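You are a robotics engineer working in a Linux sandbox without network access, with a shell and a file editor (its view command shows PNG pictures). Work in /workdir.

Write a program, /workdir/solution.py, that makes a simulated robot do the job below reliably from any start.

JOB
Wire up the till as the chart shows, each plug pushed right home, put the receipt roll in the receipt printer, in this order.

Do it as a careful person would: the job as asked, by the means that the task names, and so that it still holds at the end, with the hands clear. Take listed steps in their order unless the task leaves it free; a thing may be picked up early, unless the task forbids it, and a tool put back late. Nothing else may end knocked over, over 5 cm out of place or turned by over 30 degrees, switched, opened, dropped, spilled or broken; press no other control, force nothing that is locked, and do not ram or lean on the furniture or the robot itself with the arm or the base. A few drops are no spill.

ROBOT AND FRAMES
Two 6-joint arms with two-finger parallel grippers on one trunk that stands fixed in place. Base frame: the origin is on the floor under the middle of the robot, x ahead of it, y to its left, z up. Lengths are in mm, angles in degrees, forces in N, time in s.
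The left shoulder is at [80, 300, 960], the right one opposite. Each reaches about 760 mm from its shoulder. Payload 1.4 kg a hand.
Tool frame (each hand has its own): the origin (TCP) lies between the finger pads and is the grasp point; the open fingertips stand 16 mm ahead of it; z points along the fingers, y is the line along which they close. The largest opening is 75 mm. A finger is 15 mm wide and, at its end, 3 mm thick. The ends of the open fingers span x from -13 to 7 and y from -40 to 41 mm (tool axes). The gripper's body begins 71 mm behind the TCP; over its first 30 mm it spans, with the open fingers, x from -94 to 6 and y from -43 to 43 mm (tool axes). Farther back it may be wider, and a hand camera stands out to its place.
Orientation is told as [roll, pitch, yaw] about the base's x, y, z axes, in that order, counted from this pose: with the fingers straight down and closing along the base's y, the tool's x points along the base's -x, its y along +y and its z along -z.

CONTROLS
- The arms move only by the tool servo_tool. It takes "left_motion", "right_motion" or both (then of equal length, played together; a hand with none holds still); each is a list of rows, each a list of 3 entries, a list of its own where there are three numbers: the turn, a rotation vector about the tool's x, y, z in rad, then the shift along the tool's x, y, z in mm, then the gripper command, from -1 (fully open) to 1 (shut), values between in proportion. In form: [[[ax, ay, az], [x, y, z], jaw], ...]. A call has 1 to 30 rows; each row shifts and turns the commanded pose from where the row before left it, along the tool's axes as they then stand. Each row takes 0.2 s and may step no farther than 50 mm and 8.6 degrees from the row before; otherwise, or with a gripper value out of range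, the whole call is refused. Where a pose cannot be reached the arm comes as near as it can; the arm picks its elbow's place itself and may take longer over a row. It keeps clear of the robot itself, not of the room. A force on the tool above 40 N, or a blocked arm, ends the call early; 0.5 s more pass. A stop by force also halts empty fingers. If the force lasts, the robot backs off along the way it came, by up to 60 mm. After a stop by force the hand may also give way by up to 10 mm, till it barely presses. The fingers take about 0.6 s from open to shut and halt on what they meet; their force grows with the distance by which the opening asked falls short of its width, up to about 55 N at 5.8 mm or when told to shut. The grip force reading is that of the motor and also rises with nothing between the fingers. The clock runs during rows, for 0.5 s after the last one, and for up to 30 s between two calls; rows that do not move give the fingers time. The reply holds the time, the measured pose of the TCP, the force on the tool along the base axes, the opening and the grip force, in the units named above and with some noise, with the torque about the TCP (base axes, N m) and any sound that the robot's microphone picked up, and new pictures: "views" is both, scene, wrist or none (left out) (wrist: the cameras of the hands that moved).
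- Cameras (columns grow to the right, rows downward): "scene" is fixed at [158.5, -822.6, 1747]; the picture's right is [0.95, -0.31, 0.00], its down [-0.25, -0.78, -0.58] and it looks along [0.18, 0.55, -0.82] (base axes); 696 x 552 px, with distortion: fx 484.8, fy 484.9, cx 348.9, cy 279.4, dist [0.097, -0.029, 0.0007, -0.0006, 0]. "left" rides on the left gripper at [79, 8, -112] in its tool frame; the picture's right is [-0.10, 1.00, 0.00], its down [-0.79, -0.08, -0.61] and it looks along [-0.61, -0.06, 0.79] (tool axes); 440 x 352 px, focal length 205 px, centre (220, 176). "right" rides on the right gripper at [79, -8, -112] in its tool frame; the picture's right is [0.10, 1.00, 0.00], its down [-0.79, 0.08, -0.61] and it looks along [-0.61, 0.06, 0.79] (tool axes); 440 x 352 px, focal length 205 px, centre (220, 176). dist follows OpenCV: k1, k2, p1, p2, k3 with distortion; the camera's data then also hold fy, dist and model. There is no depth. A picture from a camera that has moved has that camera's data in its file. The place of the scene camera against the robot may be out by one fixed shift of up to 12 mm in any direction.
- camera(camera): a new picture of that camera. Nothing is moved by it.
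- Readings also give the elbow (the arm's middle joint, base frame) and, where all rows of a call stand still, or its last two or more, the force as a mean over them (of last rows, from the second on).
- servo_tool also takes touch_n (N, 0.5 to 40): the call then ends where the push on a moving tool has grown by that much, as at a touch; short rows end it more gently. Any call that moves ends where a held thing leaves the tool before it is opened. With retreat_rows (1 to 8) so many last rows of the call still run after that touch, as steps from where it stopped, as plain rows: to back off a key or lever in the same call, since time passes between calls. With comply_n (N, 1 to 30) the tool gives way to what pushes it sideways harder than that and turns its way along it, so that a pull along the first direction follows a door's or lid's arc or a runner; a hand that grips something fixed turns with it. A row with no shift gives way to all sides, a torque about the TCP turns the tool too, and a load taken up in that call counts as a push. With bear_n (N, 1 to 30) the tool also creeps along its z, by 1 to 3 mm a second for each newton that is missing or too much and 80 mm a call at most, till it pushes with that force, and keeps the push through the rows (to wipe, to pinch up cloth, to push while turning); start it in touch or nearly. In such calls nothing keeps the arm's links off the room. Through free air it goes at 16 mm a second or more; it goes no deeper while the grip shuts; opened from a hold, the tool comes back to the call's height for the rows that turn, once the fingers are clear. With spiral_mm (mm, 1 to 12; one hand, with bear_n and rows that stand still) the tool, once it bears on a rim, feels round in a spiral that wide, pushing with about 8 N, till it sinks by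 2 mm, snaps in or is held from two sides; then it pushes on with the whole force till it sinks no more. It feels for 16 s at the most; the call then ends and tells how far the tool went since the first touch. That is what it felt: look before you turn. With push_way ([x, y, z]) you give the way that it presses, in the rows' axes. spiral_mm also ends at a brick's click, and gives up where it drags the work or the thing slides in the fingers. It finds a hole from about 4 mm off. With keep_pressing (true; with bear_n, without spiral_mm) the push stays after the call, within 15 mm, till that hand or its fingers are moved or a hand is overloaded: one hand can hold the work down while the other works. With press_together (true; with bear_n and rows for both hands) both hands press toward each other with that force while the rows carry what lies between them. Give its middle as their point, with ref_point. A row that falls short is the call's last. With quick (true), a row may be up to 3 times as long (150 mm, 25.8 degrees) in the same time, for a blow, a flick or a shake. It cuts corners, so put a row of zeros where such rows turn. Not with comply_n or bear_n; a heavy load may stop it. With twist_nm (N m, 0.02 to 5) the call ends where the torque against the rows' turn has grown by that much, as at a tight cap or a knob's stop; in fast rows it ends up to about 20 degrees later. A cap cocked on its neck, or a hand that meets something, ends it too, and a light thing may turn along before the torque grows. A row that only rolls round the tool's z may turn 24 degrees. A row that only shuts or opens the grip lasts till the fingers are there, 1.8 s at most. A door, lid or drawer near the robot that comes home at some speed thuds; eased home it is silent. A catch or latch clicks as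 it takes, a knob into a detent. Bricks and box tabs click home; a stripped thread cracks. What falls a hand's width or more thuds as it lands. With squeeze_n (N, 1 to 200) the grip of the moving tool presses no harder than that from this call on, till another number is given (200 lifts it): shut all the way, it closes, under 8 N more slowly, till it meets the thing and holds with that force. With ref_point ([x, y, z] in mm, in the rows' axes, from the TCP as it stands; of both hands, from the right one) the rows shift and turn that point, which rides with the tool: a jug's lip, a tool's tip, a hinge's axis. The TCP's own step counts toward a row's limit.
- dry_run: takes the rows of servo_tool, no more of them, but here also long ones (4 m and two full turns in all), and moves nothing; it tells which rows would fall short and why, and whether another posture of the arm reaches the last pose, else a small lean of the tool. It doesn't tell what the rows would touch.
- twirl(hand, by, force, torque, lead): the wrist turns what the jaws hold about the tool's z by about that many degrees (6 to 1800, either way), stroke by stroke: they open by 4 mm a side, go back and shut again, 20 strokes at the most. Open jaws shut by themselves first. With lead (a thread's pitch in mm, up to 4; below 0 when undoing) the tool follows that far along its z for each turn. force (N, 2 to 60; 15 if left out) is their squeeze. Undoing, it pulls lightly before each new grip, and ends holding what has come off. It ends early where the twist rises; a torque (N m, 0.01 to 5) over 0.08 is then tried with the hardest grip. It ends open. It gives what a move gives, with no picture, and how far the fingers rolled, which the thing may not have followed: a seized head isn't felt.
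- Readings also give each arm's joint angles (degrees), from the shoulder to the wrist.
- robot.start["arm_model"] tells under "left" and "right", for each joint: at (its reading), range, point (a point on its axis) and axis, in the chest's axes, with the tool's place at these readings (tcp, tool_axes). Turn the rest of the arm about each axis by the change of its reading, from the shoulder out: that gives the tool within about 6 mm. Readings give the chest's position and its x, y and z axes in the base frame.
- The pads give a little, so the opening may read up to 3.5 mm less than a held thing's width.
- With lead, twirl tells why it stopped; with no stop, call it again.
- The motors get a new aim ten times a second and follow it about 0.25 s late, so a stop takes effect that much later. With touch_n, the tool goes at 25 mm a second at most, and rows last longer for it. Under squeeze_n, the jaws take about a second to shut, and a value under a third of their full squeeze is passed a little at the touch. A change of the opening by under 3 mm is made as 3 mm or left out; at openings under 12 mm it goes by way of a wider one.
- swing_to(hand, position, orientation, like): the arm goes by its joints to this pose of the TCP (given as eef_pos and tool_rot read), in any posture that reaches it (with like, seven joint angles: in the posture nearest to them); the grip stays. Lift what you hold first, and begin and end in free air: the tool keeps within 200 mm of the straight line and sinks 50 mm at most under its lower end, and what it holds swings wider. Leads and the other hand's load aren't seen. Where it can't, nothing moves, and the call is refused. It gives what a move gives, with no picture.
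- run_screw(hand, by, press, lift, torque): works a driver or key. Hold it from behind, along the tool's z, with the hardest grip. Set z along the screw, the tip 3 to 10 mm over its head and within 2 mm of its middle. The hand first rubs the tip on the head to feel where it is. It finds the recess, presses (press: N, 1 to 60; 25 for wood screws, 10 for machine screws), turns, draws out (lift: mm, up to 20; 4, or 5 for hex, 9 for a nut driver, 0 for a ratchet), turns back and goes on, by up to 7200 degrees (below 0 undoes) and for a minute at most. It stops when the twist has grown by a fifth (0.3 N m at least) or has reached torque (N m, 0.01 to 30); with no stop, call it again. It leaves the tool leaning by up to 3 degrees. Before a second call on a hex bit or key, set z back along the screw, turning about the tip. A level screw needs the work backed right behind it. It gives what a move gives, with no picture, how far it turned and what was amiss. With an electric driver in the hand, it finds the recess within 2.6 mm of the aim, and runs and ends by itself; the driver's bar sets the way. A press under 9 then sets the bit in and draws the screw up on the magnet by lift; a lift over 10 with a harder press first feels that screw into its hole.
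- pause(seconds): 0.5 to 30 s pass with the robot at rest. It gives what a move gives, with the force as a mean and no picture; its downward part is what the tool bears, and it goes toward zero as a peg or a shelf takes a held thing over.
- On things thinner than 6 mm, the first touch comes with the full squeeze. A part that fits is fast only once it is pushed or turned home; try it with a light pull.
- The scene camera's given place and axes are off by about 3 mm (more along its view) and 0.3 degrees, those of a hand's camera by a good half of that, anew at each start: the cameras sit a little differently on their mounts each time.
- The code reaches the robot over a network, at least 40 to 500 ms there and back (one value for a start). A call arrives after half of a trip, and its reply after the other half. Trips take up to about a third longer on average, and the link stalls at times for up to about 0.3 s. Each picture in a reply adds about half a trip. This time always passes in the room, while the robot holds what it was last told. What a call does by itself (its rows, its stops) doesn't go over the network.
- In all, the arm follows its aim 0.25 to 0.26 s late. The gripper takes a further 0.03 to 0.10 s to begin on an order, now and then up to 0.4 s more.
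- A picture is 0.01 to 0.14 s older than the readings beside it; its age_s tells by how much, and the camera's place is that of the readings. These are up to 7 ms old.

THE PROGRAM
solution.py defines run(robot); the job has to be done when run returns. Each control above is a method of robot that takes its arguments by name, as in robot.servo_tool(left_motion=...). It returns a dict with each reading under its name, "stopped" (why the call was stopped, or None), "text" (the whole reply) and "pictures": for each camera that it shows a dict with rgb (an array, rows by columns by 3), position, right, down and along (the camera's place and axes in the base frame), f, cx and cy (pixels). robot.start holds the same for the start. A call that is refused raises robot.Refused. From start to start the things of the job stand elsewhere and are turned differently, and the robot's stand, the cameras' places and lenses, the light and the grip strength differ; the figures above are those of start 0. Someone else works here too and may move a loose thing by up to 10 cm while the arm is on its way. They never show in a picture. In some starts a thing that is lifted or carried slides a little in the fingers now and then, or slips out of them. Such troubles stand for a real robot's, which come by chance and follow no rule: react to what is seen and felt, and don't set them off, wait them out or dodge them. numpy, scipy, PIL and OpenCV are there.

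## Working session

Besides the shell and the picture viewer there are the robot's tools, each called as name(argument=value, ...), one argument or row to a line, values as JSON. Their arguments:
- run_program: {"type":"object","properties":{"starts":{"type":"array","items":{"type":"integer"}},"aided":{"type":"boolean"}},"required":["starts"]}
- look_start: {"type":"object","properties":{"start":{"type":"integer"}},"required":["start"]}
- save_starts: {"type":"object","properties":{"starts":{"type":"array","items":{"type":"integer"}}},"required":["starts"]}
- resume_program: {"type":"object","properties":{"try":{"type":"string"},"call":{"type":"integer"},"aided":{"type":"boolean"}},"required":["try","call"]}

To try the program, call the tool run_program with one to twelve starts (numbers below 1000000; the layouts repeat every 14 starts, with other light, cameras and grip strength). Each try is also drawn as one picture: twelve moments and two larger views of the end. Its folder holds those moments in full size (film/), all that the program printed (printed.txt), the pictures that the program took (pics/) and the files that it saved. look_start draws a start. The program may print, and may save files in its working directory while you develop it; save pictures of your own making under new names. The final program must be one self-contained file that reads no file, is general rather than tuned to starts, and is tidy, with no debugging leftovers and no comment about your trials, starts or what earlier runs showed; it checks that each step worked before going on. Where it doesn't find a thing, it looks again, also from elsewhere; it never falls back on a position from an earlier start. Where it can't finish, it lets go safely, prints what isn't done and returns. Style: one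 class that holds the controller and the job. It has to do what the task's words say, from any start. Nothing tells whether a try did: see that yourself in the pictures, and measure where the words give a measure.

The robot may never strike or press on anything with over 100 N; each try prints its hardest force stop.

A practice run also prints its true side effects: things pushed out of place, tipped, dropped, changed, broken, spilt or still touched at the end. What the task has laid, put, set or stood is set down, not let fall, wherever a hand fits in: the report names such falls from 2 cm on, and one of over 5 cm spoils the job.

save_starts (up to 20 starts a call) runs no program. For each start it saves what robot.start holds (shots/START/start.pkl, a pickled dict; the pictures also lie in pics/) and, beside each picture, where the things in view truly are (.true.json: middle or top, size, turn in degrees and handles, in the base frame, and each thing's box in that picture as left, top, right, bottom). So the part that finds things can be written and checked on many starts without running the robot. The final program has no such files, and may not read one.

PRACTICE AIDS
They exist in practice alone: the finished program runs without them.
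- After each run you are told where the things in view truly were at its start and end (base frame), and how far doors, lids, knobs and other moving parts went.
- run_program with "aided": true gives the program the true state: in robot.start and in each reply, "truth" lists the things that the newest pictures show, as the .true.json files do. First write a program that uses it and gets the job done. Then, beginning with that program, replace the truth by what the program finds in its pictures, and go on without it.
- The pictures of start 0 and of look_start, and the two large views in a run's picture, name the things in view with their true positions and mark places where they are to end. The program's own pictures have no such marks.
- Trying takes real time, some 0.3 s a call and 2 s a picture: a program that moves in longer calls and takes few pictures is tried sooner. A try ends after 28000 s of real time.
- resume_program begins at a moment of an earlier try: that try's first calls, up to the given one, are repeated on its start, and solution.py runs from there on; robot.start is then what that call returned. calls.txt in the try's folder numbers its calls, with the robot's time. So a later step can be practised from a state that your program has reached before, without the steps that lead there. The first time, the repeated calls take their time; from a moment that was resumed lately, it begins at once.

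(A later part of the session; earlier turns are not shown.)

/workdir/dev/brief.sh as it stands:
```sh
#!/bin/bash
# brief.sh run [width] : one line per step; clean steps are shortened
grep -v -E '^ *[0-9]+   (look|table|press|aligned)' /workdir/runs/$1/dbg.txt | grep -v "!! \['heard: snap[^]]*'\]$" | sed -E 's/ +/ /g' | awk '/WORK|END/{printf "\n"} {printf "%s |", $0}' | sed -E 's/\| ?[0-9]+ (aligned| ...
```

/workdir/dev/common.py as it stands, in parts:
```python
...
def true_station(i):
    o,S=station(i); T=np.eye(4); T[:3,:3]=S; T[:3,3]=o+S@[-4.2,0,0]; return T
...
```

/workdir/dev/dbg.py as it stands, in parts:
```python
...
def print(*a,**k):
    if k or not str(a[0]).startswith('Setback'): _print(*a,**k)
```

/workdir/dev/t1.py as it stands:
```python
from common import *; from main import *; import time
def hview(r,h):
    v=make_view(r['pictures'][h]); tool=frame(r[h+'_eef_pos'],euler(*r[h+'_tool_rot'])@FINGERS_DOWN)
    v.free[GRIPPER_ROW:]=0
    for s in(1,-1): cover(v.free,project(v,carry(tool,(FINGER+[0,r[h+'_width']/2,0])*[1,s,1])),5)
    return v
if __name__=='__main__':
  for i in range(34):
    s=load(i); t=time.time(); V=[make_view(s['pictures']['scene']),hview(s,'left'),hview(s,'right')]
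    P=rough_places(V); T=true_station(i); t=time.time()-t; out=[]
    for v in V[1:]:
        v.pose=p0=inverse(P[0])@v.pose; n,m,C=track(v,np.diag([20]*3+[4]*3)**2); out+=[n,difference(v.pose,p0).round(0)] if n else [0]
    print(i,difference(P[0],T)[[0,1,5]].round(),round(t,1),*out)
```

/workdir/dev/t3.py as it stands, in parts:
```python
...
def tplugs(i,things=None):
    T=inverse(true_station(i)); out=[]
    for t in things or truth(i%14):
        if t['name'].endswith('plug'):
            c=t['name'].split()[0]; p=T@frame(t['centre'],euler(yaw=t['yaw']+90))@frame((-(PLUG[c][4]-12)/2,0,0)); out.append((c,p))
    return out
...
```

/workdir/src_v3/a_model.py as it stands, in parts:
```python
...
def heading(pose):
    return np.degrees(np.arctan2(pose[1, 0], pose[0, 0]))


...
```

```bash
cd /workdir; cat src/e_core.py
```

```text
# ---------------------------------------------------------------- the robot and its job

JOINTS = [0, 1, 3, 4, 5, 6]  # the readings that belong to real joints
SLACK = np.array([0.3, 1.05, 0.9, 0.85, 0.7, 0.68])  # degrees a joint trails its aim, through friction
STIFFNESS = np.array([80.0, 80.0, 80.0, 10.0, 10.0, 10.0])  # N m per rad
SPARE = np.array([[6, 6, 22, 6, 6, 6], [6, 6, 10, 6, 6, 6]])  # degrees that a planned posture keeps from the joints' limits
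NOSE = np.array([-15.0, 0.0, 29.0])  # about where a held plug's nose is in the tool frame
STILL = 4  # rows that let an arm come to rest
AHEAD, DOWN = np.array([1.0, 0, 0]), np.array([0, 0, -1.0])

# The order keeps each low socket free of hanging leads until it has its plug.
ORDER = ["receipt printer", "till PRINTER", "power supply", "till POWER", "cash drawer",
         "till DRAWER", "card reader", "till CARDS", "scanner", "till SCANNER"]
# The pushes that drive a plug home, in N: ever harder, and to one side or another to free it where it binds.
PUSHES = np.array([(8, 0, 0), (15, 0, 0), (21, 0, 0), (25, 0, -2), (28, 0, -4), (29, 0, 3), (30, 3, -1), (31, -3, -1)], float)
HANGING = 340.0  # the height of the top of a lead whose other end just clears the table
HOME_WITHIN = 1.7  # mm that a plug may seem to stand out when it is right home
PATIENCE = 15  # setbacks at one step before it is given up

# How the hand is turned against a thing, how much wider the fingers stand than it, and where on it they land.
Grip = namedtuple("Grip", "tilt lean skew room slide lift")


class Setback(Exception):
    """A step did not work."""


def is_plain(grip):
    return abs(grip.lean) < 5


def sighting_offset(socket):
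    """Where before a socket a held plug is seen against a plain face."""
    return (0, -19) if socket.startswith("till") else (0, 5)


def tool_reading(reply, name):
    return frame(reply[name + "_eef_pos"], euler(*reply[name + "_tool_rot"]) @ FINGERS_DOWN)


class TillJob:
    def __init__(self, robot):
        self.robot, self.reply, self.in_doubt = robot, robot.start, False
        self.arms = [self.make_arm(name, first) for name, first in (("left", 6), ("right", 21))]
        self.take(robot.start)
        for arm in self.arms:
            arm.aim = arm.rest = arm.joints
        self.rough = self.till = np.eye(4)  # the till in the base frame: first guess and best estimate
        self.errors, self.fixes, self.fit = np.zeros(len(ERROR_SPREAD)), [], None
        self.plugs, self.roll, self.roll_loaded = [], None, False
        self.setbacks, self.boldness, self.dice = Counter(), 0, np.random.default_rng(0)
        self.litter = {colour: np.zeros(TABLE_GRID.shape[:2], np.float32) for colour in PAINT}

    def make_arm(self, name, first):
        start = self.robot.start
        model, chest = start["arm_model"][name], np.array(start["chest position"])
        axes, limits = np.array(model["axis"])[JOINTS], np.array(model["range"])[JOINTS].T
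        limits[0, 2] = max(limits[0, 2], 10)  # the elbow is never quite stretched
        arm = SimpleNamespace(
            name=name, side=1 if name == "left" else -1, axes=axes / np.linalg.norm(axes, axis=1)[:, None],
            points=np.array(model["point"])[JOINTS] + chest, zero=np.array(model["at"])[JOINTS],
            limits=limits, tool=frame(model["tcp"] + chest, Rotation.from_matrix(np.transpose(model["tool_axes"])).as_matrix()),
            joints=np.array(start[name + "_joint angles"])[JOINTS],
            errors=slice(first, first + 15), travel=0.0, opening=FULL_OPENING, width=FULL_OPENING, held=None,
            table=np.array([-0.2, 0.15]), ready=False, parked=False)
        arm.mount = inverse(tool_reading(start, name)) @ make_view(start["pictures"][name]).pose
        return arm

    def other(self, arm):
        return self.arms[arm is self.arms[0]]

    # ------------------------------------------------------------ where the hands truly are

    def model(self, arm, joints, drift=0):
        """The hand's and its camera's pose, and how the camera's changes with the errors and the joints."""
        offsets, stand, mount = np.split(self.errors[arm.errors], [6, 9])
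        tool, jacobian = forward(arm, joints + offsets + drift)
        hand = inverse(self.till) @ shifted(tool, stand)
        camera = hand @ nudged(arm.mount, mount)

        def at_camera(axes, pivot):
            change = np.kron(np.eye(2), axes)
            change[:3, 3:] = np.radians(np.cross(axes.T, camera[:3, 3] - pivot)).T
            return change

        by_joints = at_camera(self.till[:3, :3].T, hand[:3, 3]) @ jacobian
        by_errors = np.zeros((6, len(self.errors)))
        by_errors[:, :6] = -at_camera(self.till[:3, :3].T, 0)
        by_errors[:, arm.errors] = np.hstack([by_joints, -by_errors[:, :3], np.kron(np.eye(2), hand[:3, :3])])
        return hand, camera, by_errors, by_joints

    def likeness(self, arm, joints, travel):
        """Covariance of the joints' leftover error in this posture with that at each fix."""
        apart = np.linalg.norm([fix.joints - joints for fix in self.fixes], axis=1)
        since = np.abs([fix.travel - travel for fix in self.fixes])
        return ([fix.arm is arm for fix in self.fixes]
                * (DRIFT ** 2 * np.exp(-(apart / 50) ** 2 / 2) + PLAY ** 2 * np.exp(-since / 15)))

    def calibrate(self):
        """Fit the till's place and the arms' errors to all camera poses measured so far."""
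        self.fixes = self.fixes[-120:]
        likeness = np.kron([self.likeness(fix.arm, fix.joints, fix.travel) for fix in self.fixes], np.ones((6, 6)))
        for _ in range(3 if len(self.fixes) < 12 else 1):
            _, cameras, by_errors, by_joints = zip(*(self.model(fix.arm, fix.joints) for fix in self.fixes))
            misses = np.concatenate([difference(fix.pose, camera) for fix, camera in zip(self.fixes, cameras)])
            by_errors, by_joints = np.vstack(by_errors), np.vstack(by_joints)
            trust = np.linalg.inv((by_errors * ERROR_SPREAD ** 2) @ by_errors.T + likeness * (by_joints @ by_joints.T)
                                  + block_diag(*(fix.noise for fix in self.fixes)))
            weights = trust @ (misses + by_errors @ self.errors)
            self.errors = ERROR_SPREAD ** 2 * (weights @ by_errors)
            self.till = nudged(self.rough, self.errors[:6])
        self.fit = SimpleNamespace(by_errors=by_errors, by_joints=by_joints, trust=trust, weights=weights)

    def drift(self, arm, joints):
        if not self.fixes:
            return np.zeros(6)
        travel = arm.travel + np.linalg.norm(joints - arm.joints)
        return np.repeat(self.likeness(arm, joints, travel), 6) * self.fit.weights @ self.fit.by_joints

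    def hand(self, arm, joints=None):
        joints = arm.joints if joints is None else joints
        return self.model(arm, joints, self.drift(arm, joints))[0]

    def joints_for(self, arm, pose, near=None, spare=SPARE):
        """The joint readings at which the hand is truly at this pose, or None if it is out of reach."""
        offsets, stand, _ = np.split(self.errors[arm.errors], [6, 9])
        goal, (low, high) = shifted(self.till @ pose, -stand), arm.limits + np.multiply([[1], [-1]], spare)
        if near is None:
            wrist = carry(goal, [-43, 0, -240]) - arm.points[0]
            near = np.clip([-arm.side * np.degrees(np.arctan2(wrist[1], wrist[0])), 25, 90, 30, 90, 0] - offsets, low, high)
        joints, miss = solve_joints(arm, goal, near + offsets, offsets + [np.minimum(low, near - 1), np.maximum(high, near + 1)])
        return None if miss > 0.5 else joints - offsets - self.drift(arm, joints - offsets)

    def look(self, arm):
        """Take a picture with a hand's camera; the sockets in it improve the calibration."""
        self.drive(arm, [], still=1, views="wrist")
        view = make_view(self.reply["pictures"][arm.name])
        view.hand, view.pose, by_errors, by_joints = self.model(arm, arm.joints, self.drift(arm, arm.joints))
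        view.table = arm.table
        if arm.held:
            self.sight_held(view, arm.held)
        self.mask_gripper(view, arm)
        unmarked = view.free.copy()
        for thing in filter(None, self.plugs + [self.roll]):
            pose = view.pose @ thing.in_camera if thing is arm.held else thing.pose
            if carry(inverse(view.pose), pose[:3, 3])[2] > 60:
                for part in parts_of(thing.kind):
                    cover(view.free, project(view, carry(pose, part)), 1 if thing is arm.held else 2)
        covariance = ((by_errors * ERROR_SPREAD ** 2) @ by_errors.T + (DRIFT ** 2 + PLAY ** 2) * by_joints @ by_joints.T
                      + spread(0.3, 0.3, 0.3, 0.1, 0.1, 0.1))
        if self.fixes:
            shared = ((by_errors * ERROR_SPREAD ** 2) @ self.fit.by_errors.T
                      + by_joints @ self.fit.by_joints.T * np.repeat(self.likeness(arm, arm.joints, arm.travel), 6))
            covariance -= shared @ self.fit.trust @ shared.T
        view.marks, pose, noise = track(view, covariance)
        if view.marks:
            self.fixes.append(SimpleNamespace(arm=arm, joints=arm.joints, travel=arm.travel, pose=pose, noise=noise))
            self.calibrate()
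            view.hand, view.pose, _, _ = self.model(arm, arm.joints, self.drift(arm, arm.joints))
        view.free, view.mount = unmarked, inverse(view.hand) @ view.pose
        hue = table_hue(view)
        view.table = arm.table = arm.table if hue is None else hue
        return view

    @staticmethod
    def sight_held(view, thing):
        """Measure how a thing sits in the fingers, as the median of its last three sightings."""
        view.free[GRIPPER_ROW:] = 0
        loose = spread(4, 2, 4, 0.5, 0.5, 0.5) if thing.kind == "roll" else spread(1, 3, 3, 0.5, 5, 0.5)
        gripped = view.pose @ thing.gripped
        fit = best_fit(fit_outline(view, gripped @ frame(shift), thing.kind, loose, (6, 3, 2, 1.5), TINT_AT_SOCKETS)
                       for shift in ((0, 0, 0), (0, -3, 0), (0, 3, 0), (0, 0, -4), (0, 0, 4)))
        if fit.share > 0.4:
            thing.sightings.append(difference(inverse(gripped) @ fit.pose, np.eye(4)))
        if thing.sightings:
            thing.in_camera = thing.gripped @ nudged(np.eye(4), np.median(thing.sightings[-3:], 0))

    @staticmethod
    def mask_gripper(view, arm):
        """Mask the fingers; a thing between them tells more closely where they are."""
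        view.free[GRIPPER_ROW:] = 0
        middle, margin = ((arm.mount @ arm.held.in_camera)[1, 3], 2) if arm.held else (0, 5)
        for finger in finger_corners(arm.width):
            cover(view.free, project(view, finger + [0, middle, 0], arm.mount), margin)

    def in_hand(self, arm):
        """The pose of the held thing in the tool frame."""
        return nudged(arm.mount, self.errors[arm.errors][9:]) @ arm.held.in_camera

    # ------------------------------------------------------------ moving

    def take(self, reply):
        """Note the readings of a reply."""
        self.reply = reply
        self.in_doubt |= "heard: pop" in reply["text"]
        for arm in self.arms:
            rounded = np.array(reply[arm.name + "_joint angles"])[JOINTS]
            joints = solve_joints(arm, tool_reading(reply, arm.name), rounded)[0]
            arm.travel += max(0.0, np.linalg.norm(joints - arm.joints) - 0.15)
            arm.joints, arm.width = joints, reply[arm.name + "_width"]

    def drive(self, arm, aims, still=STILL, **options):
        """Lead the joints' aims through these values; False if the robot stopped on the way."""
        jaw, rows, aims = 1 - 2 * arm.opening / FULL_OPENING, [], list(aims) or [arm.aim]
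        pose = forward(arm, arm.aim)[0]
        for aim in aims + aims[-1:] * (still - 1):
            for step in between(pose, forward(arm, aim)[0], 45, 8):
                move, pose = inverse(pose) @ step, step
                rows.append([turn_vector(move[:3, :3]).tolist(), move[:3, 3].tolist(), jaw])
        arm.aim = aims[-1]
        for first in range(0, len(rows), 30):
            try:
                self.take(self.robot.servo_tool(**{arm.name + "_motion": rows[first:first + 30]}, **options))
            except self.robot.Refused as refusal:
                arm.aim = arm.joints
                raise Setback(f"a move was refused ({refusal})") from refusal
            if self.reply["stopped"] or "commanded pose" in self.reply["text"] or "out of reach" in self.reply["text"]:
                self.restart_aim(arm)
                break
        if arm.held and arm.width < arm.held.width - 4:
            raise Setback(f"the {arm.held.kind} slipped out of the fingers")
        return arm.aim is aims[-1]

    def restart_aim(self, arm):
        """After a call that ended early, make the arm's aim the pose where it stands."""
        ending = self.reply
        if "commanded pose" not in ending["text"]:
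            with suppress(self.robot.Refused):
                self.take(self.robot.swing_to(hand=arm.name, position=ending[arm.name + "_eef_pos"],
                                              orientation=ending[arm.name + "_tool_rot"], like=ending[arm.name + "_joint angles"]))
        arm.aim, self.reply = arm.joints, ending

    def follow(self, arm, poses, pace=30.0):
        """Move the hand through these poses at pace mm a row, leading each joint by its slack.

        Where a joint lands short, its aim is taken to lie a little short too."""
        pose, joints, lead, aims = self.hand(arm), arm.joints, np.clip(arm.aim - arm.joints, -SLACK, SLACK), []
        for goal in poses:
            for pose in between(pose, goal, pace, pace / 5):
                following = self.joints_for(arm, pose, joints, 1)
                if following is None or np.abs(following - joints).max() > 30:
                    raise Setback("a pose is out of reach")
                change, joints = following - joints, following
                lead = np.where(abs(change) > 0.03, np.sign(change) * SLACK, lead)
                aims.append(joints + lead)
        if not self.drive(arm, aims):
            raise Setback(f"the arm was stopped ({self.reply['stopped'] or 'out of reach'})")
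        arm.aim = arm.aim - 0.3 * np.clip(joints - arm.joints, -2, 2) * (abs(change) > 0.2)

    def joint_step(self, arm, joints, step):
        """The change of the joints that nudges the hand by a small step."""
        jacobian = forward(arm, joints)[1]
        step = np.kron(np.eye(2), self.till[:3, :3]) @ step
        return np.linalg.solve(jacobian.T @ jacobian + 1e-3 * np.eye(6), jacobian.T @ step)

    def give(self, arm, joints, force):
        """How far each joint's aim has to lead for a force on a plug's nose in the fingers."""
        tool, jacobian = forward(arm, joints)
        force = self.till[:3, :3] @ force
        load = np.r_[np.degrees(force), np.cross(tool[:3, :3] @ NOSE, force)]
        return np.degrees(load @ jacobian / 1000 / STIFFNESS)

    def stance(self, arm, goal, way):
        """The joints at a goal, and their change for each mm along way."""
        joints = self.joints_for(arm, goal, arm.joints, 1)
        if joints is None:
            raise Setback("a pose is out of reach")
        return joints, self.joint_step(arm, joints, np.r_[way, 0, 0, 0])

    def settle(self, arm, goal, way, within, tries, beyond=0.0, force=0.0):
        """Run up to a pose along way, again and again, until the hand lands within so many mm of it.

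        Every joint arrives from the same side each time. With beyond, the run is aimed so much farther,
        to end in touch, and then leans on with the force; only the miss across the way counts."""
        for _ in range(tries):
            joints, advance = self.stance(arm, shifted(goal, way * beyond), way)
            lead, back = np.copysign(SLACK, advance), np.copysign(np.maximum(abs(advance) * (7 + 1.5 * beyond), 0.2), advance)
            aims = [joints - back - 1.3 * lead] * 2 + [joints - back + 0.3 * lead]
            aims += [joints + lead - back * share for share in (0.75, 0.5, 0.25, 0, 0)]
            aims += [aims[-1] + self.give(arm, joints, share * force * way) for share in (0.5, 1) if force]
            if not self.drive(arm, aims):
                raise Setback(f"the arm was stopped ({self.reply['stopped'] or 'out of reach'})")
            miss = difference(goal, self.hand(arm))
            if beyond:
                miss = np.r_[miss[:3] - way * (miss[:3] @ way), 0, 0, 0]
            arm.aim = arm.aim - 0.5 * np.clip(self.joint_step(arm, joints, miss), -2, 2)
            if np.linalg.norm(miss) < within:
                return

    def press(self, arm, goal, force):
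        """Push toward a pose with a pulse of this force, keeping the soft wrist straight."""
        size = np.linalg.norm(force)
        joints, advance = self.stance(arm, goal, force / size)
        ramp = np.r_[min(2.5, size / 4):size:4.5] / size
        shares = np.r_[ramp, 1, 1, 1, ramp[::-1]]
        self.drive(arm, joints + np.copysign(SLACK, advance) + np.outer(shares, self.give(arm, joints, force)))

    def set_jaws(self, arm, opening, **options):
        """Open or shut the fingers; a stop by force halts them, and then they are told again."""
        arm.opening = opening
        for _ in range(3):
            if self.drive(arm, [], still=6, **options):
                return

    # ------------------------------------------------------------ finding a way

    def obstacles(self, arm):
        """Boxes round what this arm's hand has to keep clear of."""
        boxes = [box[:2] for box in DEVICES.values()] + BACKGROUND
        boxes += [SOCKETS[plug.socket][1] + np.array([(-42, -9, -7), (0, 9, 7)]) for plug in self.plugs if plug.socket]
        other = self.other(arm)
        bodies = [(carry(self.hand(other, other.rest), hand_balls(20)[:, :3]), 40)]
        if self.roll and self.roll is not arm.held:
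            bodies.append((carry(self.roll.pose, parts_of("roll")[0]), 1))
        return np.array(boxes + [(points.min(0) - margin, points.max(0) + margin) for points, margin in bodies])

    def clearances(self, arm, poses, opening, load=np.zeros((0, 3)), boxes=None):
        """The distance of the hand and its load from the obstacles, at each of these poses."""
        balls = np.vstack([hand_balls(opening), np.c_[load, np.zeros(len(load))]])
        boxes = self.obstacles(arm) if boxes is None else boxes
        return np.array([(box_distance(carry(pose, balls[:, :3])[:, None], boxes[:, 0], boxes[:, 1]) - balls[:, 3:]).min()
                         for pose in poses])

    def reaches(self, arm, poses, joints=None, margin=25.0):
        """Whether the arm can pass through these poses, without a jump of its joints and with its links clear."""
        lows, highs = np.transpose([box[:2] for box in DEVICES.values()], (1, 0, 2))
        other = self.other(arm)
        resting = skeleton(other, other.rest)[1].reshape(-1, 1, 1, 3)
        for pose in poses:
            before, joints = joints, self.joints_for(arm, pose, joints)
            if joints is None or (before is not None and np.abs(joints - before).max() > 30):
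                return False
            tool, links = skeleton(arm, joints)
            if (box_distance(carry(pose @ inverse(tool), links[2])[:, None], lows, highs).min() < WRIST_RADIUS
                    or box_distance(carry(tool, CAMERA), TRUNK[:, 0], TRUNK[:, 1]).min() < 35 + margin / 2
                    or np.linalg.norm(links - resting, axis=-1).min() < ARMS_APART + margin):
                return False
        return True

    def travel(self, arm, goal, height=150.0, pull=(0, 0, 0)):
        """Take the hand to a pose by a short free way that crosses at this height or more.

        pull shifts the top of the first rise, so that a lead in the hand stays slack."""
        start, opening = self.hand(arm), max(arm.width, arm.opening)
        load = carry(self.in_hand(arm), np.vstack(parts_of(arm.held.kind))) if arm.held else np.zeros((0, 3))
        ends = self.clearances(arm, [start, goal], opening, load)
        ways = []
        for level, back, share, upright in product(height + np.array([0, 45, 90]), (1000, -70, -130), (1, 0), (0, 1)):
            if share == 0 and not np.any(pull):
                continue
            up, over = (shifted(pose, [min(0, back - pose[0, 3]), 0, max(0, level - pose[2, 3])])
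                        for pose in (shifted(start, np.multiply(pull, share)), goal))
            middle = (up[:3, 3] + over[:3, 3]) / 2
            stops = [start, up] + [frame(middle, hand_axes(self.bearing(arm, middle), 25))] * upright + [over, goal]
            way = [pose for a, b in zip(stops, stops[1:]) for pose in between(a, b, 30, 6)]
            ways.append((len(way) + 10 * (1 - share), way))
        boxes, rated = self.obstacles(arm), []
        for length, way in sorted(ways, key=lambda item: item[0]):
            if rated and length > min(rated)[0]:
                break
            apart = np.linalg.norm([[pose[:3, 3] - end[:3, 3] for end in (start, goal)] for pose in way], axis=2)
            wanted = np.minimum((ends - 2 + 0.1 * apart).min(1), 18)
            lack = (wanted - self.clearances(arm, way, opening, load, boxes)).max()
            if lack < 10 and self.reaches(arm, way, arm.joints, 0):
                rated.append((length + 4 * max(lack, 0), len(rated), way))
        if not rated:
            if start[2, 3] < 230 and not arm.held:
                self.follow(arm, [shifted(start, [-15, 0, 40])], 12)
            raise Setback("there is no free way")
        arm.parked = False
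        self.follow(arm, min(rated)[2])

    def bearing(self, arm, point):
        """The direction of a point from the arm's shoulder."""
        way = point - carry(inverse(self.till), arm.points[0])
        return np.degrees(np.arctan2(way[1], way[0]))

    def park(self, arm):
        """Draw an arm back to its own side."""
        for out in (580, 460, 380, 320, 260):
            pose = inverse(self.till) @ frame((280, arm.side * out, TABLE_HEIGHT + 200), FINGERS_DOWN)
            joints = self.joints_for(arm, pose)
            if not arm.parked and joints is not None and self.clearances(arm, [pose], 20)[0] > 20:
                self.travel(arm, pose, 170)
                arm.parked, arm.rest = True, joints

    def turn_to(self, arm):
        """Make room for this arm to work."""
        self.park(self.other(arm))
```

```bash
cd /workdir; cat dev/fake.py; cat dev/dbg.py | head -150; cat dev/odd.sh
```

```text
"planning check without the simulator: true plug poses, nominal arms"
from t3 import *; import sys
def job(i):
    s=load(i); j=TillJob(SimpleNamespace(start=s)); j.rough=j.till=true_station(i)
    j.plugs=[SimpleNamespace(kind=c,pose=p,socket=None,share=1,fresh=True) for c,p in tplugs(i)]
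    j.roll=SimpleNamespace(kind='roll',pose=frame((-45.8,325.3,29)))
    def follow(arm,poses,pace=30):
        for p in poses: arm.joints=j.joints_for(arm,p,arm.joints,1)
    j.follow=follow; j.drive=lambda *a,**k:True; j.review=lambda p:False
    for a in j.arms: a.ready=True; a.opening=a.width=3; j.park(a)
    return j
def g4(g): return ('(t%g l%g k%g r%g s%g u%g)'%tuple(g)).replace('t43 ','').replace('l0 ','').replace('l-0 ','').replace('k0 ','').replace('r22 ','').replace('s-3 ','').replace('u0','').replace('()','')
def p3(T): return '%.0f,%.0f'%(*T[:2,3],)
if __name__=='__main__':
  for i in map(int,sys.argv[1:]):
    j=job(i); t=time.time(); out=[]
    def pick(arm,plug,grip,**k):
        j.turn_to(arm); h=grip_pose(plug.kind,plug.pose,grip); j.travel(arm,j.hover(h),130); j.follow(arm,[h]); arm.width=15; j.note_grip(arm,plug); out.append(arm.name[0]+g4(grip))
    def plug_in(arm,so):
        p=arm.held; j.travel(arm,j.seating(arm,so,-40,(0,5)),max(SOCKETS[so][1][2]+25,95),j.slack_pull(arm)); p.socket=so; p.pose=seated(so,9); arm.held=None
        e=j.loose_ends(p.kind); out.append(('>'+p3(e[0].pose) if e else '|') if so.startswith('till') or e else 'NOLAY')
    def lay_down(arm,places,roll): arm.held.pose=places[0]; arm.held=None; out.append('SHIFT'); j.follow(arm,[shifted(j.hand(arm),[0,0,50])])
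    lw=j.laying_way
    def laying_way(arm,so,pl):
        r=lw(arm,so,pl)
        if r: P=r[2]@j.in_hand(arm); out.append('[z%.0f y%.0f]'%(P[2,3],heading(P)))
        return r
    j.laying_way=laying_way
    j.pick,j.plug_in,j.lay_down=pick,plug_in,lay_down
    for so in ORDER:
        try:
            for _ in range(3):
                if so in j.open_sockets() and j.loose_ends(SOCKETS[so][0]): j.work_on(so)
        except Setback as e:
            out.append('FAIL %s %s'%(so,e))
            for a in j.arms: a.held=None
    print(i,round(time.time()-t),*out)

# ======================================================== development only
import pickle as _pk, time as _time, traceback as _tb
np.set_printoptions(precision=1,suppress=True,linewidth=220)
_LOG=[]; _F=open('dbg.txt','a',buffering=1); _N=[0]
def _s(a):
    if isinstance(a,(float,np.floating)): return '%.2f'%a
    if isinstance(a,np.ndarray): return '['+' '.join('%.1f'%x for x in a.ravel())+']'
    return str(a)
def say(*a): print('%4d'%_N[0],*map(_s,a),file=_F)
class Rec:
    def __init__(s,robot): s._r=robot; s.start=robot.start; s.Refused=robot.Refused; _LOG.append(('start',{},robot.start))
    def __getattr__(s,n):
        def f(**k):
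            r=getattr(s._r,n)(**k); _N[0]+=1; _LOG.append((n,k,{a:b for a,b in r.items() if a!='pictures'}))
            extra=[l for l in r['text'].split('\n') if not l.startswith(('left_','right_','chest','time','stops so far','picture','{','left joints','right joints','head'))]
            if extra and n!='camera': say('!!',extra)
            return r
        return f
def pose6(T): return np.r_[T[:3,3],Rotation.from_matrix(T[:3,:3]).as_euler('xyz',degrees=True)].round(1)
def hand6(T): return pose6(T@frame(axes=FINGERS_DOWN))
def p3(T): return '(%.0f %.0f %.0f / %.0f)'%(*T[:3,3],heading(T))
def dump(): _pk.dump(_LOG,open('log.pkl','wb'))
def wrap(name,before=None,after=None):
    old=getattr(TillJob,name)
    def f(self,*a,**k):
        x=before(self,*a,**k) if before else None; r=old(self,*a,**k)
        if after: after(self,r,x,*a,**k)
        return r
    setattr(TillJob,name,f)
def _after_look(self,v,before,arm,*a,**k):
    h=arm.held
    say('  look',arm.name[0],'marks',v.marks,hand6(v.hand),'corr',difference(v.hand,before)[:3],*(('held',_best[0],pose6(frame(axes=hand_axes(0,47))@self.in_hand(arm))) if h else ()))
    _LOG.append(('view',dict(arm=arm.name,n=_N[0],pose=v.pose,hand=v.hand,mount=v.mount,marks=v.marks,joints=arm.joints,width=arm.width,travel=arm.travel,till=self.till,nominal=arm.mount,table=v.table,
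        fix=(self.fixes[-1].pose,self.fixes[-1].noise) if v.marks else None,held=h and (h.kind,h.in_camera,h.gripped),plugs=[(p.kind,p.pose,p.socket) for p in self.plugs],roll=self.roll and self.roll.pose),self.reply))
wrap('look',lambda s,arm,*a,**k:s.hand(arm),_after_look)
wrap('drive',lambda s,arm,*a,**k:(arm.joints,arm.aim),lambda s,r,x,arm,aims,*a,**k:_LOG.append(('drive',dict(n=_N[0],arm=arm.name,q0=x[0],a0=x[1],q=arm.joints,a=arm.aim,rows=len(aims)),None)))
def p4(T): return p3(T)+('R%.0f'%roll_of(T) if abs(roll_of(T))>3 else '')+('P%.0f'%np.degrees(-T[2,0]) if abs(T[2,0])>.06 else '')
def g4(g): return '(t%g l%.0f k%g r%g s%g u%g)'%tuple(g)
wrap('note_table',None,lambda s,*a:say('  table',*['%s%s%.1f%s'%(p.kind[0],p4(p.pose),p.share,'' if p.fresh else '?') for p in s.plugs if not p.socket],'roll',s.roll and p3(s.roll.pose)))
_cur=[None]
wrap('attempt',lambda s,name,*a:_cur.__setitem__(0,name))
wrap('plan_shift',None,lambda s,r,*a:say('SHIFT',r and p3(r[2]),r and r[3]))
wrap('laying_way',None,lambda s,r,x,arm,so,place:r and say('LAY',p3(place),pose6(r[2]@s.in_hand(arm)).round().astype(int).tolist()[2:]))
def _state(s): _pk.dump({k:v for k,v in vars(s).items() if k not in('robot','reply')},open('state_%d.pkl'%_N[0],'wb'))
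wrap('recover',lambda s,why:(_state(s),say('SETBACK',_cur[0],':',why,[a.width for a in s.arms])))
wrap('pick',lambda s,arm,plug,grip,**k:say('WORK',_cur[0],':',arm.name[0],plug.kind,p4(plug.pose),g4(grip)),lambda s,r,x,arm,thing,grip,**k:say('  picked w',arm.width,'prior',pose6(frame(axes=hand_axes(0,47))@s.in_hand(arm))))
_sock=[None]
def _nose(s,arm): return s.nose(arm)-SOCKETS[_sock[0]][1]
wrap('push_home',lambda s,arm,socket,*a:(_sock.__setitem__(0,socket),say('  aligned',_nose(s,arm))),lambda s,r,x,arm,socket,*a:say('HOME' if r else 'MISSED',socket))
wrap('press',None,lambda s,r,x,arm,goal,force:say('  press',int(force[0]),_nose(s,arm)) if arm.held and _sock[0] else 0)
_fo=fit_outline; _best=[0]
def best_fit(fits):
    r=max(fits,key=lambda f:f.share); _best[0]=r.share; return r
wrap('inspect',None,lambda s,r,x,plug,view:say('  out',plug.socket,r,_best[0]))
def run(robot):
    j=TillJob(Rec(robot)); t=_time.time()
    try: (experiment if 'experiment' in globals() else TillJob.run)(j)
    except BaseException: say(_tb.format_exc()); raise
    finally: say('END',j.reply['time'],'real %.0f'%(_time.time()-t),'cpu %.0f'%_time.process_time(),{k:int(v) for k,v in j.setbacks.items() if v>=1}); dump()
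wrap('check_bay',None,lambda s,r,x:say('BAY ok',_best[0]))
wrap('take_roll',lambda s:say('WORK roll',p3(s.roll.pose)),lambda s,r,x:say('  picked w',r.width))
_print=print
def print(*a,**k):
    if k or not str(a[0]).startswith('Setback'): _print(*a,**k)
#!/bin/bash
# odd.sh run [width] [lines]: only the steps that were not clean
/workdir/dev/brief.sh $1 ${2:-190} | sed -E 's/LAY \(([^)]*)\) \[[^]]*\]/LAY \1/' | grep -v -E 'w1[0-9.]+ +([0-9]+ LAY [^A-Z]*)?HOME( [0-9]+ SHIFT [^A-Z]*)?( \|)? *$' | grep -v -E '^$|BAY ok [0-9.]+ \|$' | head -${3:-30}
```

```bash
cd /workdir/dev; export OMP_NUM_THREADS=1; sed -i 's/p.pose=seated(so,9)/p.pose=seated(so)/' fake.py; (python fake.py 0 1 2 3 4 5 6 > /tmp/f0.txt &  python fake.py 7 8 10 11 12 13 9 > /tmp/f1.txt; wait); cat /tmp/f0.txt /tmp/f1.txt | cut -c1-420; python - <<'E'
from t3 import *
for i in range(14):
    T=true_station(i); print(i,T[:2,3].round(),round(heading(T)))
E
```

```text
0 32 l(t35 l18 s0 ) SHIFT l [z400 y-20] >-155,320 r(t48.5 s-10 ) | l(t35 s-10 ) [z421 y-0] >-175,6 l(t48.5 k12 ) | r(t48.5 s-10 ) [z400 y20] >-135,-411 r | r [z421 y20] >-135,-556 r | r(t0 l18 r12 s0 ) SHIFT r(t48.5 k12 ) [z396 y-0] >-135,-666 r |
1 36 l [z400 y-20] >-155,320 r(t48.5 s-10 ) | l [z421 y0] >-175,6 l(k12 ) | r(t48.5 k12 s-10 ) [z400 y20] >-135,-411 r | r [z400 y-0] >-135,-556 r | r(t20 l10 s0 ) SHIFT r(k12 s-10 ) [z396 y-0] >-135,-666 r |
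2 19 l(k-12 s1 ) [z396 y0] >-135,-121 l | l [z400 y-0] >-175,6 l(k12 ) | r(t20 l-18 s0 ) SHIFT r(t48.5 k-12 s-10 ) [z400 y20] >-135,-411 r | r [z400 y20] >-135,-556 r | r(t48.5 k12 ) [z400 y-0] >-135,-666 r |
3 17 l(k-12 ) [z396 y-0] >-135,-121 l | l(k-12 ) [z400 y0] >-175,6 l(k12 ) | r(t35 l-18 s0 ) SHIFT r(t48.5 k-12 s-10 ) [z400 y20] >-135,-411 r | r [z400 y20] >-135,-556 r | r(t48.5 k12 ) [z400 y-0] >-135,-666 r |
4 25 l(t35 s-7 ) [z400 y0] >-155,370 l(t48.5 k-12 ) | l [z421 y20] >-175,6 l(k12 ) | r(t35 l-18 s0 ) SHIFT r(t48.5 s-10 ) [z400 y20] >-135,-411 r | r [z421 y20] >-135,-556 r | r(t48.5 ) [z421 y0] >-135,-666 r |
5 31 l [z400 y-20] >-155,320 r(t48.5 s-10 ) | r(k-12 ) [z400 y45] >-175,6 l(k12 ) | r(t48.5 k12 s-10 ) [z400 y20] >-135,-411 r | r [z400 y-0] >-135,-556 r | r(t48.5 k12 ) [z421 y0] >-135,-666 r |
6 33 l(t35 l10 s0 ) SHIFT l(k12 ) [z400 y0] >-155,370 l(k-12 ) | l(t20 k180 r12 s0 ) SHIFT l(t35 k-12 r12 ) [z421 y0] >-175,6 l(k12 ) | r(t48.5 k-12 s-10 ) [z400 y20] >-135,-411 r | r [z421 y20] >-135,-556 r | r(t48.5 ) [z421 y-0] >-135,-666 r |
7 37 l(k-12 ) [z400 y-20] >-155,320 r(t48.5 s-10 ) | l [z421 y-0] >-175,6 l(k12 ) | r(t20 l-10 s0 ) SHIFT r(t48.5 k-12 s-10 ) [z400 y20] >-135,-411 r | r [z421 y0] >-135,-556 r | r(t48.5 k12 ) [z421 y0] >-135,-666 r |
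8 18 l [z396 y-0] >-135,-121 l | l [z400 y0] >-175,6 l(k12 ) | r(t20 l18 s0 ) SHIFT r(t48.5 k12 s-10 ) [z400 y20] >-135,-411 r | r [z400 y20] >-135,-556 r | r(t48.5 ) [z400 y0] >-135,-666 r |
10 22 l(k-12 ) [z400 y-0] >-155,370 l(t48.5 k-12 ) | l(k-12 ) [z421 y20] >-175,6 l(k12 ) | r(t48.5 k-12 s-10 ) [z400 y20] >-135,-411 r | r [z421 y20] >-135,-556 r(k12 ) | r(t48.5 ) [z421 y0] >-135,-666 r |
11 19 l [z421 y0] >-135,-121 l | l(k-12 ) [z400 y20] >-175,6 l(k12 ) | r(t48.5 k12 s-10 ) [z400 y45] >-135,-411 r | r [z400 y20] >-135,-556 r | r(t20 l10 s0 ) SHIFT r(t48.5 ) [z400 y0] >-135,-666 r |
12 19 l(t35 k-12 s-7 ) [z421 y-0] >-135,-121 l | l(k-12 ) [z400 y20] >-175,6 l(k12 ) | r(t48.5 s-10 ) [z400 y45] >-135,-411 r | r [z400 y20] >-135,-556 r | r(t0 s0 ) SHIFT r(t48.5 k12 ) [z400 y0] >-135,-666 r |
13 27 l(t35 l26 r12 s0 ) SHIFT l [z400 y0] >-155,370 l(k-12 ) | l [z400 y0] >-175,6 l(k12 ) | r(t48.5 k-12 s-10 ) [z400 y20] >-135,-411 r | r [z421 y20] >-135,-556 r | r(t48.5 ) [z421 y-0] >-135,-666 r |
9 190 FAIL receipt printer no yellow plug is within reach FAIL power supply no white plug is within reach l(t48.5 k12 s-10 ) NOLAY l NOLAY FAIL scanner no blue plug is within reach
0 [ 546. -100.] 0
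1 [ 496. -100.] 0
2 [496.   0.] 0
3 [496.   0.] 0
4 [546. -50.] 0
5 [ 496. -100.] 0
6 [496. -50.] 0
7 [ 496. -100.] 0
8 [496.   0.] 0
9 [421. 422.] 45
10 [546. -50.] 0
11 [496.  50.] 0
12 [496.  50.] 0
13 [496. -50.] 0
```

```bash
cd /workdir; for r in runs/02[1-3]_*; do grep -H -E "LAY|WORK (till|scanner|card|cash|power|receipt)" $r/dbg.txt | grep -A1 -E "LAY" | grep -v '^--' | sed -E 's/runs.//; s/.dbg.txt//; s/\[[^]]*\]//' | paste - - | grep -i "yellow" | awk '{$1=$1};1' | cut -c1-170; done | sed -E 's/[0-9]+_start[0-9]+: [0-9]+ WORK//' | head -40; cat dev/brief.sh
```

```text
021_start140: 45 LAY (-175 259 7 / 90)  till PRINTER : l yellow (-210 299 7 / 73) (t20 l0 k180 r22 s0 u4.5)
021_start141: 30 LAY (-135 -21 7 / -90)  till PRINTER : r yellow (-134 -97 7 / -54) (t43 l0 k0 r22 s-3 u0)
021_start142: 29 LAY (-135 -121 7 / -90)  till PRINTER : r yellow (-150 -108 7 / -68) (t43 l0 k12 r22 s-3 u0)
021_start143: 31 LAY (-135 -121 7 / -90)  till PRINTER : r yellow (-145 -135 7 / -83) (t20 l0 k180 r22 s0 u4.5)
021_start144: 56 LAY (-155 370 7 / 90)  till PRINTER : l yellow (-126 363 7 / 78) (t43 l0 k0 r22 s-3 u0)
021_start145: 30 LAY (-155 370 7 / 90)  till PRINTER : l yellow (-134 403 6 / 80) (t20 l0 k0 r22 s0 u0)
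021_start152: 31 LAY (-175 -99 7 / -90)  till PRINTER : l yellow (-158 -114 7 / -71) (t43 l0 k0 r22 s-3 u0)
021_start153: 47 LAY (-135 -71 7 / -90)  till PRINTER : l yellow (-157 -103 7 / -119) (t43 l0 k0 r12 s-7 u0)
023_start154: 48 LAY (-175 259 7 / 90)  till PRINTER : l yellow (-179 322 6 / 61) (t20 l0 k180 r22 s0 u0)
023_start154: 159 LAY (-135 -121 7 / -90)  till PRINTER : r yellow (-167 -124 7 / -87) (t43 l0 k12 r12 s-3 u0)
023_start155: 125 LAY (-175 259 7 / 90)  till PRINTER : l yellow (-138 291 6 / 40) (t20 l0 k0 r22 s0 u7.7)
023_start155: 228 LAY (-175 259 7 / 90)  till PRINTER : l yellow (-152 383 6 / 95) (t0 l10 k0 r22 s0 u0)
023_start156: 30 LAY (-135 -121 7 / -90)  till PRINTER : r yellow (-127 -123 7 / -68) (t43 l0 k12 r22 s-3 u0)
023_start157: 32 LAY (-135 -121 7 / -90)  till PRINTER : r yellow (-130 -121 6 / -72) (t43 l0 k12 r12 s-3 u0)
023_start158: 31 LAY (-135 331 7 / 90)  till PRINTER : l yellow (-141 327 7 / 60) (t43 l0 k0 r12 s-3 u0)
023_start159: 31 LAY (-155 320 7 / 90)  till PRINTER : l yellow (-139 405 6 / 83) (t48.5 l0 k-12 r22 s-3 u0)
023_start160: 34 LAY (-175 -99 7 / -90)  till PRINTER : r yellow (-156 -129 7 / -67) (t20 l0 k180 r22 s0 u7.7)
023_start161: 32 LAY (-135 -21 7 / -90)  till PRINTER : r yellow (-133 -61 7 / -50) (t43 l0 k0 r22 s-3 u0)
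023_start162: 30 LAY (-155 370 7 / 90)  till PRINTER : l yellow (-210 380 7 / 101) (t20 l0 k0 r22 s0 u7.7)
023_start164: 30 LAY (-155 -60 7 / -90)  till PRINTER : r yellow (-142 -95 6 / -61) (t43 l0 k0 r22 s-3 u0)
023_start165: 31 LAY (-135 -121 7 / -90)  till PRINTER : r yellow (-167 -120 7 / -83) (t20 l0 k180 r22 s0 u7.7)
023_start167: 67 LAY (-155 370 7 / 90)  till PRINTER : l yellow (-185 379 7 / 85) (t20 l0 k0 r12 s0 u7.7)
#!/bin/bash
# brief.sh run [width] : one line per step; clean steps are shortened
grep -v -E '^ *[0-9]+   (look|table|press|aligned)' /workdir/runs/$1/dbg.txt | grep -v "!! \['heard: snap[^]]*'\]$" | sed -E 's/ +/ /g' | awk '/WORK|END/{printf "\n"} {printf "%s |", $0}' | sed -E 's/\| ?[0-9]+ (aligned|HOME|MISSED|out|picked)/| \1/g; s/prior \[[^]]*\]//g; s/(HOME|MISSED|out) (till|cash|receipt|power|card) ?[A-Za-z]*/\1/g; s/(HOME|MISSED|out) scanner/\1/g; s/WORK //; s/SETBACK [^:]*: /SB /g; s/\| out -?[01]\.[0-9]+ [01]\.[0-9]+ //g; s/ \| picked w ([0-9.]+)0 +/ w\1 /; s/ \[[0-9.]+, [0-9.]+\]//g; s/(till|cash|receipt) //g; s/\(t43 l-?0 k0 r22 s-3 u0\)//; s/ \/ /\//g; s/MISSED/M/g; s/a [a-z]+ plug //g; s/hand out of reach, approached as far as the arm can//g;s/\| //g' | cut -c1-${2:-200}; echo
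```

```bash
cd /workdir/dev; OMP_NUM_THREADS=1 python - <<'E'
from t3 import *
for i in range(14):
    print(i,' '.join('%s(%.0f,%.0f/%.0f)'%(c[0],*p[:2,3],heading(p)) for c,p in sorted(tplugs(i),key=lambda x:x[0])))
E
```

```text
0 b(-25,-106/90) b(-25,-457/-90) g(-177,-200/90) g(-177,-551/-90) r(-97,-71/94) r(-70,-421/-86) w(-87,68/-93) w(-74,417/91) y(-34,-2/-88) y(-104,337/111)
1 b(-58,-228/82) b(-42,-563/-103) g(-193,-95/91) g(-189,-446/-89) r(-79,-126/79) r(-70,-467/-93) w(-184,64/-101) w(-119,407/79) y(-88,57/-97) y(-46,405/83)
2 b(-103,-166/97) b(-59,-514/-83) g(-186,-101/91) g(-180,-452/-89) r(-37,-167/93) r(-17,-517/-87) w(-149,32/-83) w(-189,379/97) y(-51,-62/-81) y(-103,285/98)
3 b(-176,-108/95) b(-146,-457/-85) g(-171,-192/85) g(-202,-541/-95) r(-49,-195/89) r(-57,-546/-91) w(-92,-113/-93) w(-101,230/81) y(-106,20/-89) y(-139,371/100)
4 b(-106,-88/88) b(-116,-439/-92) g(-194,-58/92) g(-182,-409/-88) r(-34,-187/84) r(-68,-536/-96) w(-170,18/-91) w(-166,368/89) y(-35,63/-92) y(-23,413/88)
5 b(-31,-151/80) b(-95,-496/-101) g(-200,-134/94) g(-174,-484/-86) r(-96,-134/99) r(-42,-480/-84) w(-178,-68/-89) w(-185,282/91) y(-58,13/-80) y(-117,359/100)
6 b(-48,-224/78) b(-93,-572/-90) g(-143,-75/89) g(-149,-426/-91) r(-90,-152/95) r(-52,-498/-85) w(-62,-60/-83) w(-102,287/97) y(-40,-138/-90) y(-37,213/89)
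7 b(-195,-118/100) b(-137,-464/-80) g(-208,-189/95) g(-178,-539/-85) r(-68,-149/96) r(-34,-498/-84) w(-174,34/-90) w(-113,369/64) y(-128,-65/-90) y(-99,280/75)
8 b(-136,-112/94) b(-113,-462/-86) g(-197,-95/93) g(-177,-446/-87) r(-46,-116/93) r(-29,-466/-87) w(-184,14/-88) w(-195,363/92) y(-131,-39/-94) y(-108,311/86)
9 b(-111,-180/79) b(-179,-524/-101) g(-180,-61/95) g(-149,-411/-85) r(-71,-108/90) r(-73,-458/-90) w(-128,-89/-101) w(-34,249/75) y(-34,-50/-77) y(-114,290/100)
10 b(-59,-88/78) b(-135,-430/-102) g(-177,-159/85) g(-206,-509/-95) r(-59,-188/99) r(-2,-534/-81) w(-203,-4/-93) w(-182,344/87) y(-60,41/-78) y(-135,383/102)
11 b(-45,-242/101) b(21,-587/-79) g(-189,-121/88) g(-203,-472/-92) r(-42,-91/85) r(-74,-441/-95) w(-198,-49/-95) w(-170,300/85) y(-89,-50/-84) y(-127,299/96)
12 b(-131,-156/92) b(-48,-480/-88) g(-29,-248/88) g(-121,-587/-106) r(-94,-85/84) r(-140,-435/-94) w(-156,-25/-86) w(-178,324/94) y(-31,-134/-82) y(-80,214/98)
13 b(-128,-155/90) b(-128,-505/-90) g(-183,-72/95) g(-152,-421/-85) r(-64,-187/100) r(-2,-532/-80) w(-194,34/-95) w(-164,382/85) y(-28,-147/-90) y(-26,204/90)
```

```bash
cd /workdir; dev/odd.sh 023_start162 230 14; dev/odd.sh 023_start159 230 10; dev/odd.sh 023_start164 230 10; cat dev/show.py | head -20
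```

```text
 52 PRINTER : l yellow (-210 380 7/101) (t20 l0 k0 r22 s0 u7.7) 59 SB the fingers missed 63 SHIFT (-111 406 7/100) 0 |
 63 PRINTER : l yellow (-211 376 6/100) (t20 l0 k0 r22 s0 u7.7) 72 SB the fingers missed 76 SHIFT (-167 399 7/100) 0 |
 76 PRINTER : l yellow (-217 369 7/100) (t20 l0 k-20 r22 s0 u7.7) 85 SB the fingers missed |
 89 PRINTER : l yellow (-212 370 7/95) (t43 l0 k0 r12 s-3 u0) 99 SB the fingers missed |
 103 PRINTER : l yellow (-218 370 7/102) (t43 l0 k-12 r12 s1 u0) w14.7 119 SB sits askew in the fingers |
 123 PRINTER : l yellow (-16 130 40/0) (t43 l0 k-12 r22 s-3 u0) 131 SB the fingers missed |
 196 POWER : l white (-212 17 6/-83)  w12.0 out inf 0.39 HOME 230 SHIFT (-70 -465 7/-87) 0 |
 230 drawer : r red (-27 -465 7/-87) (t20 l18 k0 r22 s0 u0) w16.5 |
 385 SCANNER : r blue (-148 -663 6/-73)  w15.8 M HOME |
 464 END 1310.10 real 811 cpu 77 {'PRINTER': 8, 'yellow': 1} |
 115 POWER : l white (-227 1 7/-103) (t43 l0 k12 r22 s-3 u0) 124 SB the fingers missed |
 129 POWER : l white (-226 3 7/-102)  135 SB is not where it was |
 135 POWER : l white (-226 4 7/-102) (t43 l0 k12 r22 s-3 u0) 143 SB the fingers missed |
 148 POWER : l white (-226 4 7/-102)  156 SB the fingers missed |
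 326 SCANNER : r blue (-145 -668 6/-72)  w15.6 M HOME |
 406 END 1162.80 real 765 cpu 90 {'POWER': 4} |
 158 DRAWER : r red (-195 -404 7/-87) (t43 l0 k0 r22 s1 u0) 165 SB the fingers missed |
 192 card reader : r green (-29 -235 5/9) (t43 l0 k0 r22 s-7 u0) w15.8 201 LAY -135 -556 6/-90 M M HOME |
 250 CARDS : r green (-145 -552 6/-77)  252 SB lies tipped 252 SHIFT (-142 -584 6/-109) 145.00 |
 252 CARDS : r green (-142 -554 8/-79)R88 (t0 l-10 k0 r22 s0 u0) w10.2 |
 388 END 1080.50 real 759 cpu 81 {'DRAWER': 1, 'CARDS': 2} |
import sys; sys.path.insert(0,'/workdir/dev')
from common import *
run=sys.argv[1]; ns=[int(a) for a in sys.argv[2].split(',')]
z=float(sys.argv[3]) if len(sys.argv)>3 else 1
box=tuple(int(a) for a in sys.argv[4].split(',')) if len(sys.argv)>4 else (0,0,440,352)
V=views(run); ks=sorted(V)
ims=[]
for n in ns:
    k=min(ks,key=lambda a:abs(a-n)); ims.append(crop(V[k][1]['rgb'],box,z,1.2,k))
save('show',grid(ims,max(1,int(1400//ims[0].shape[1]))if len(ims)>1 else 1))
```

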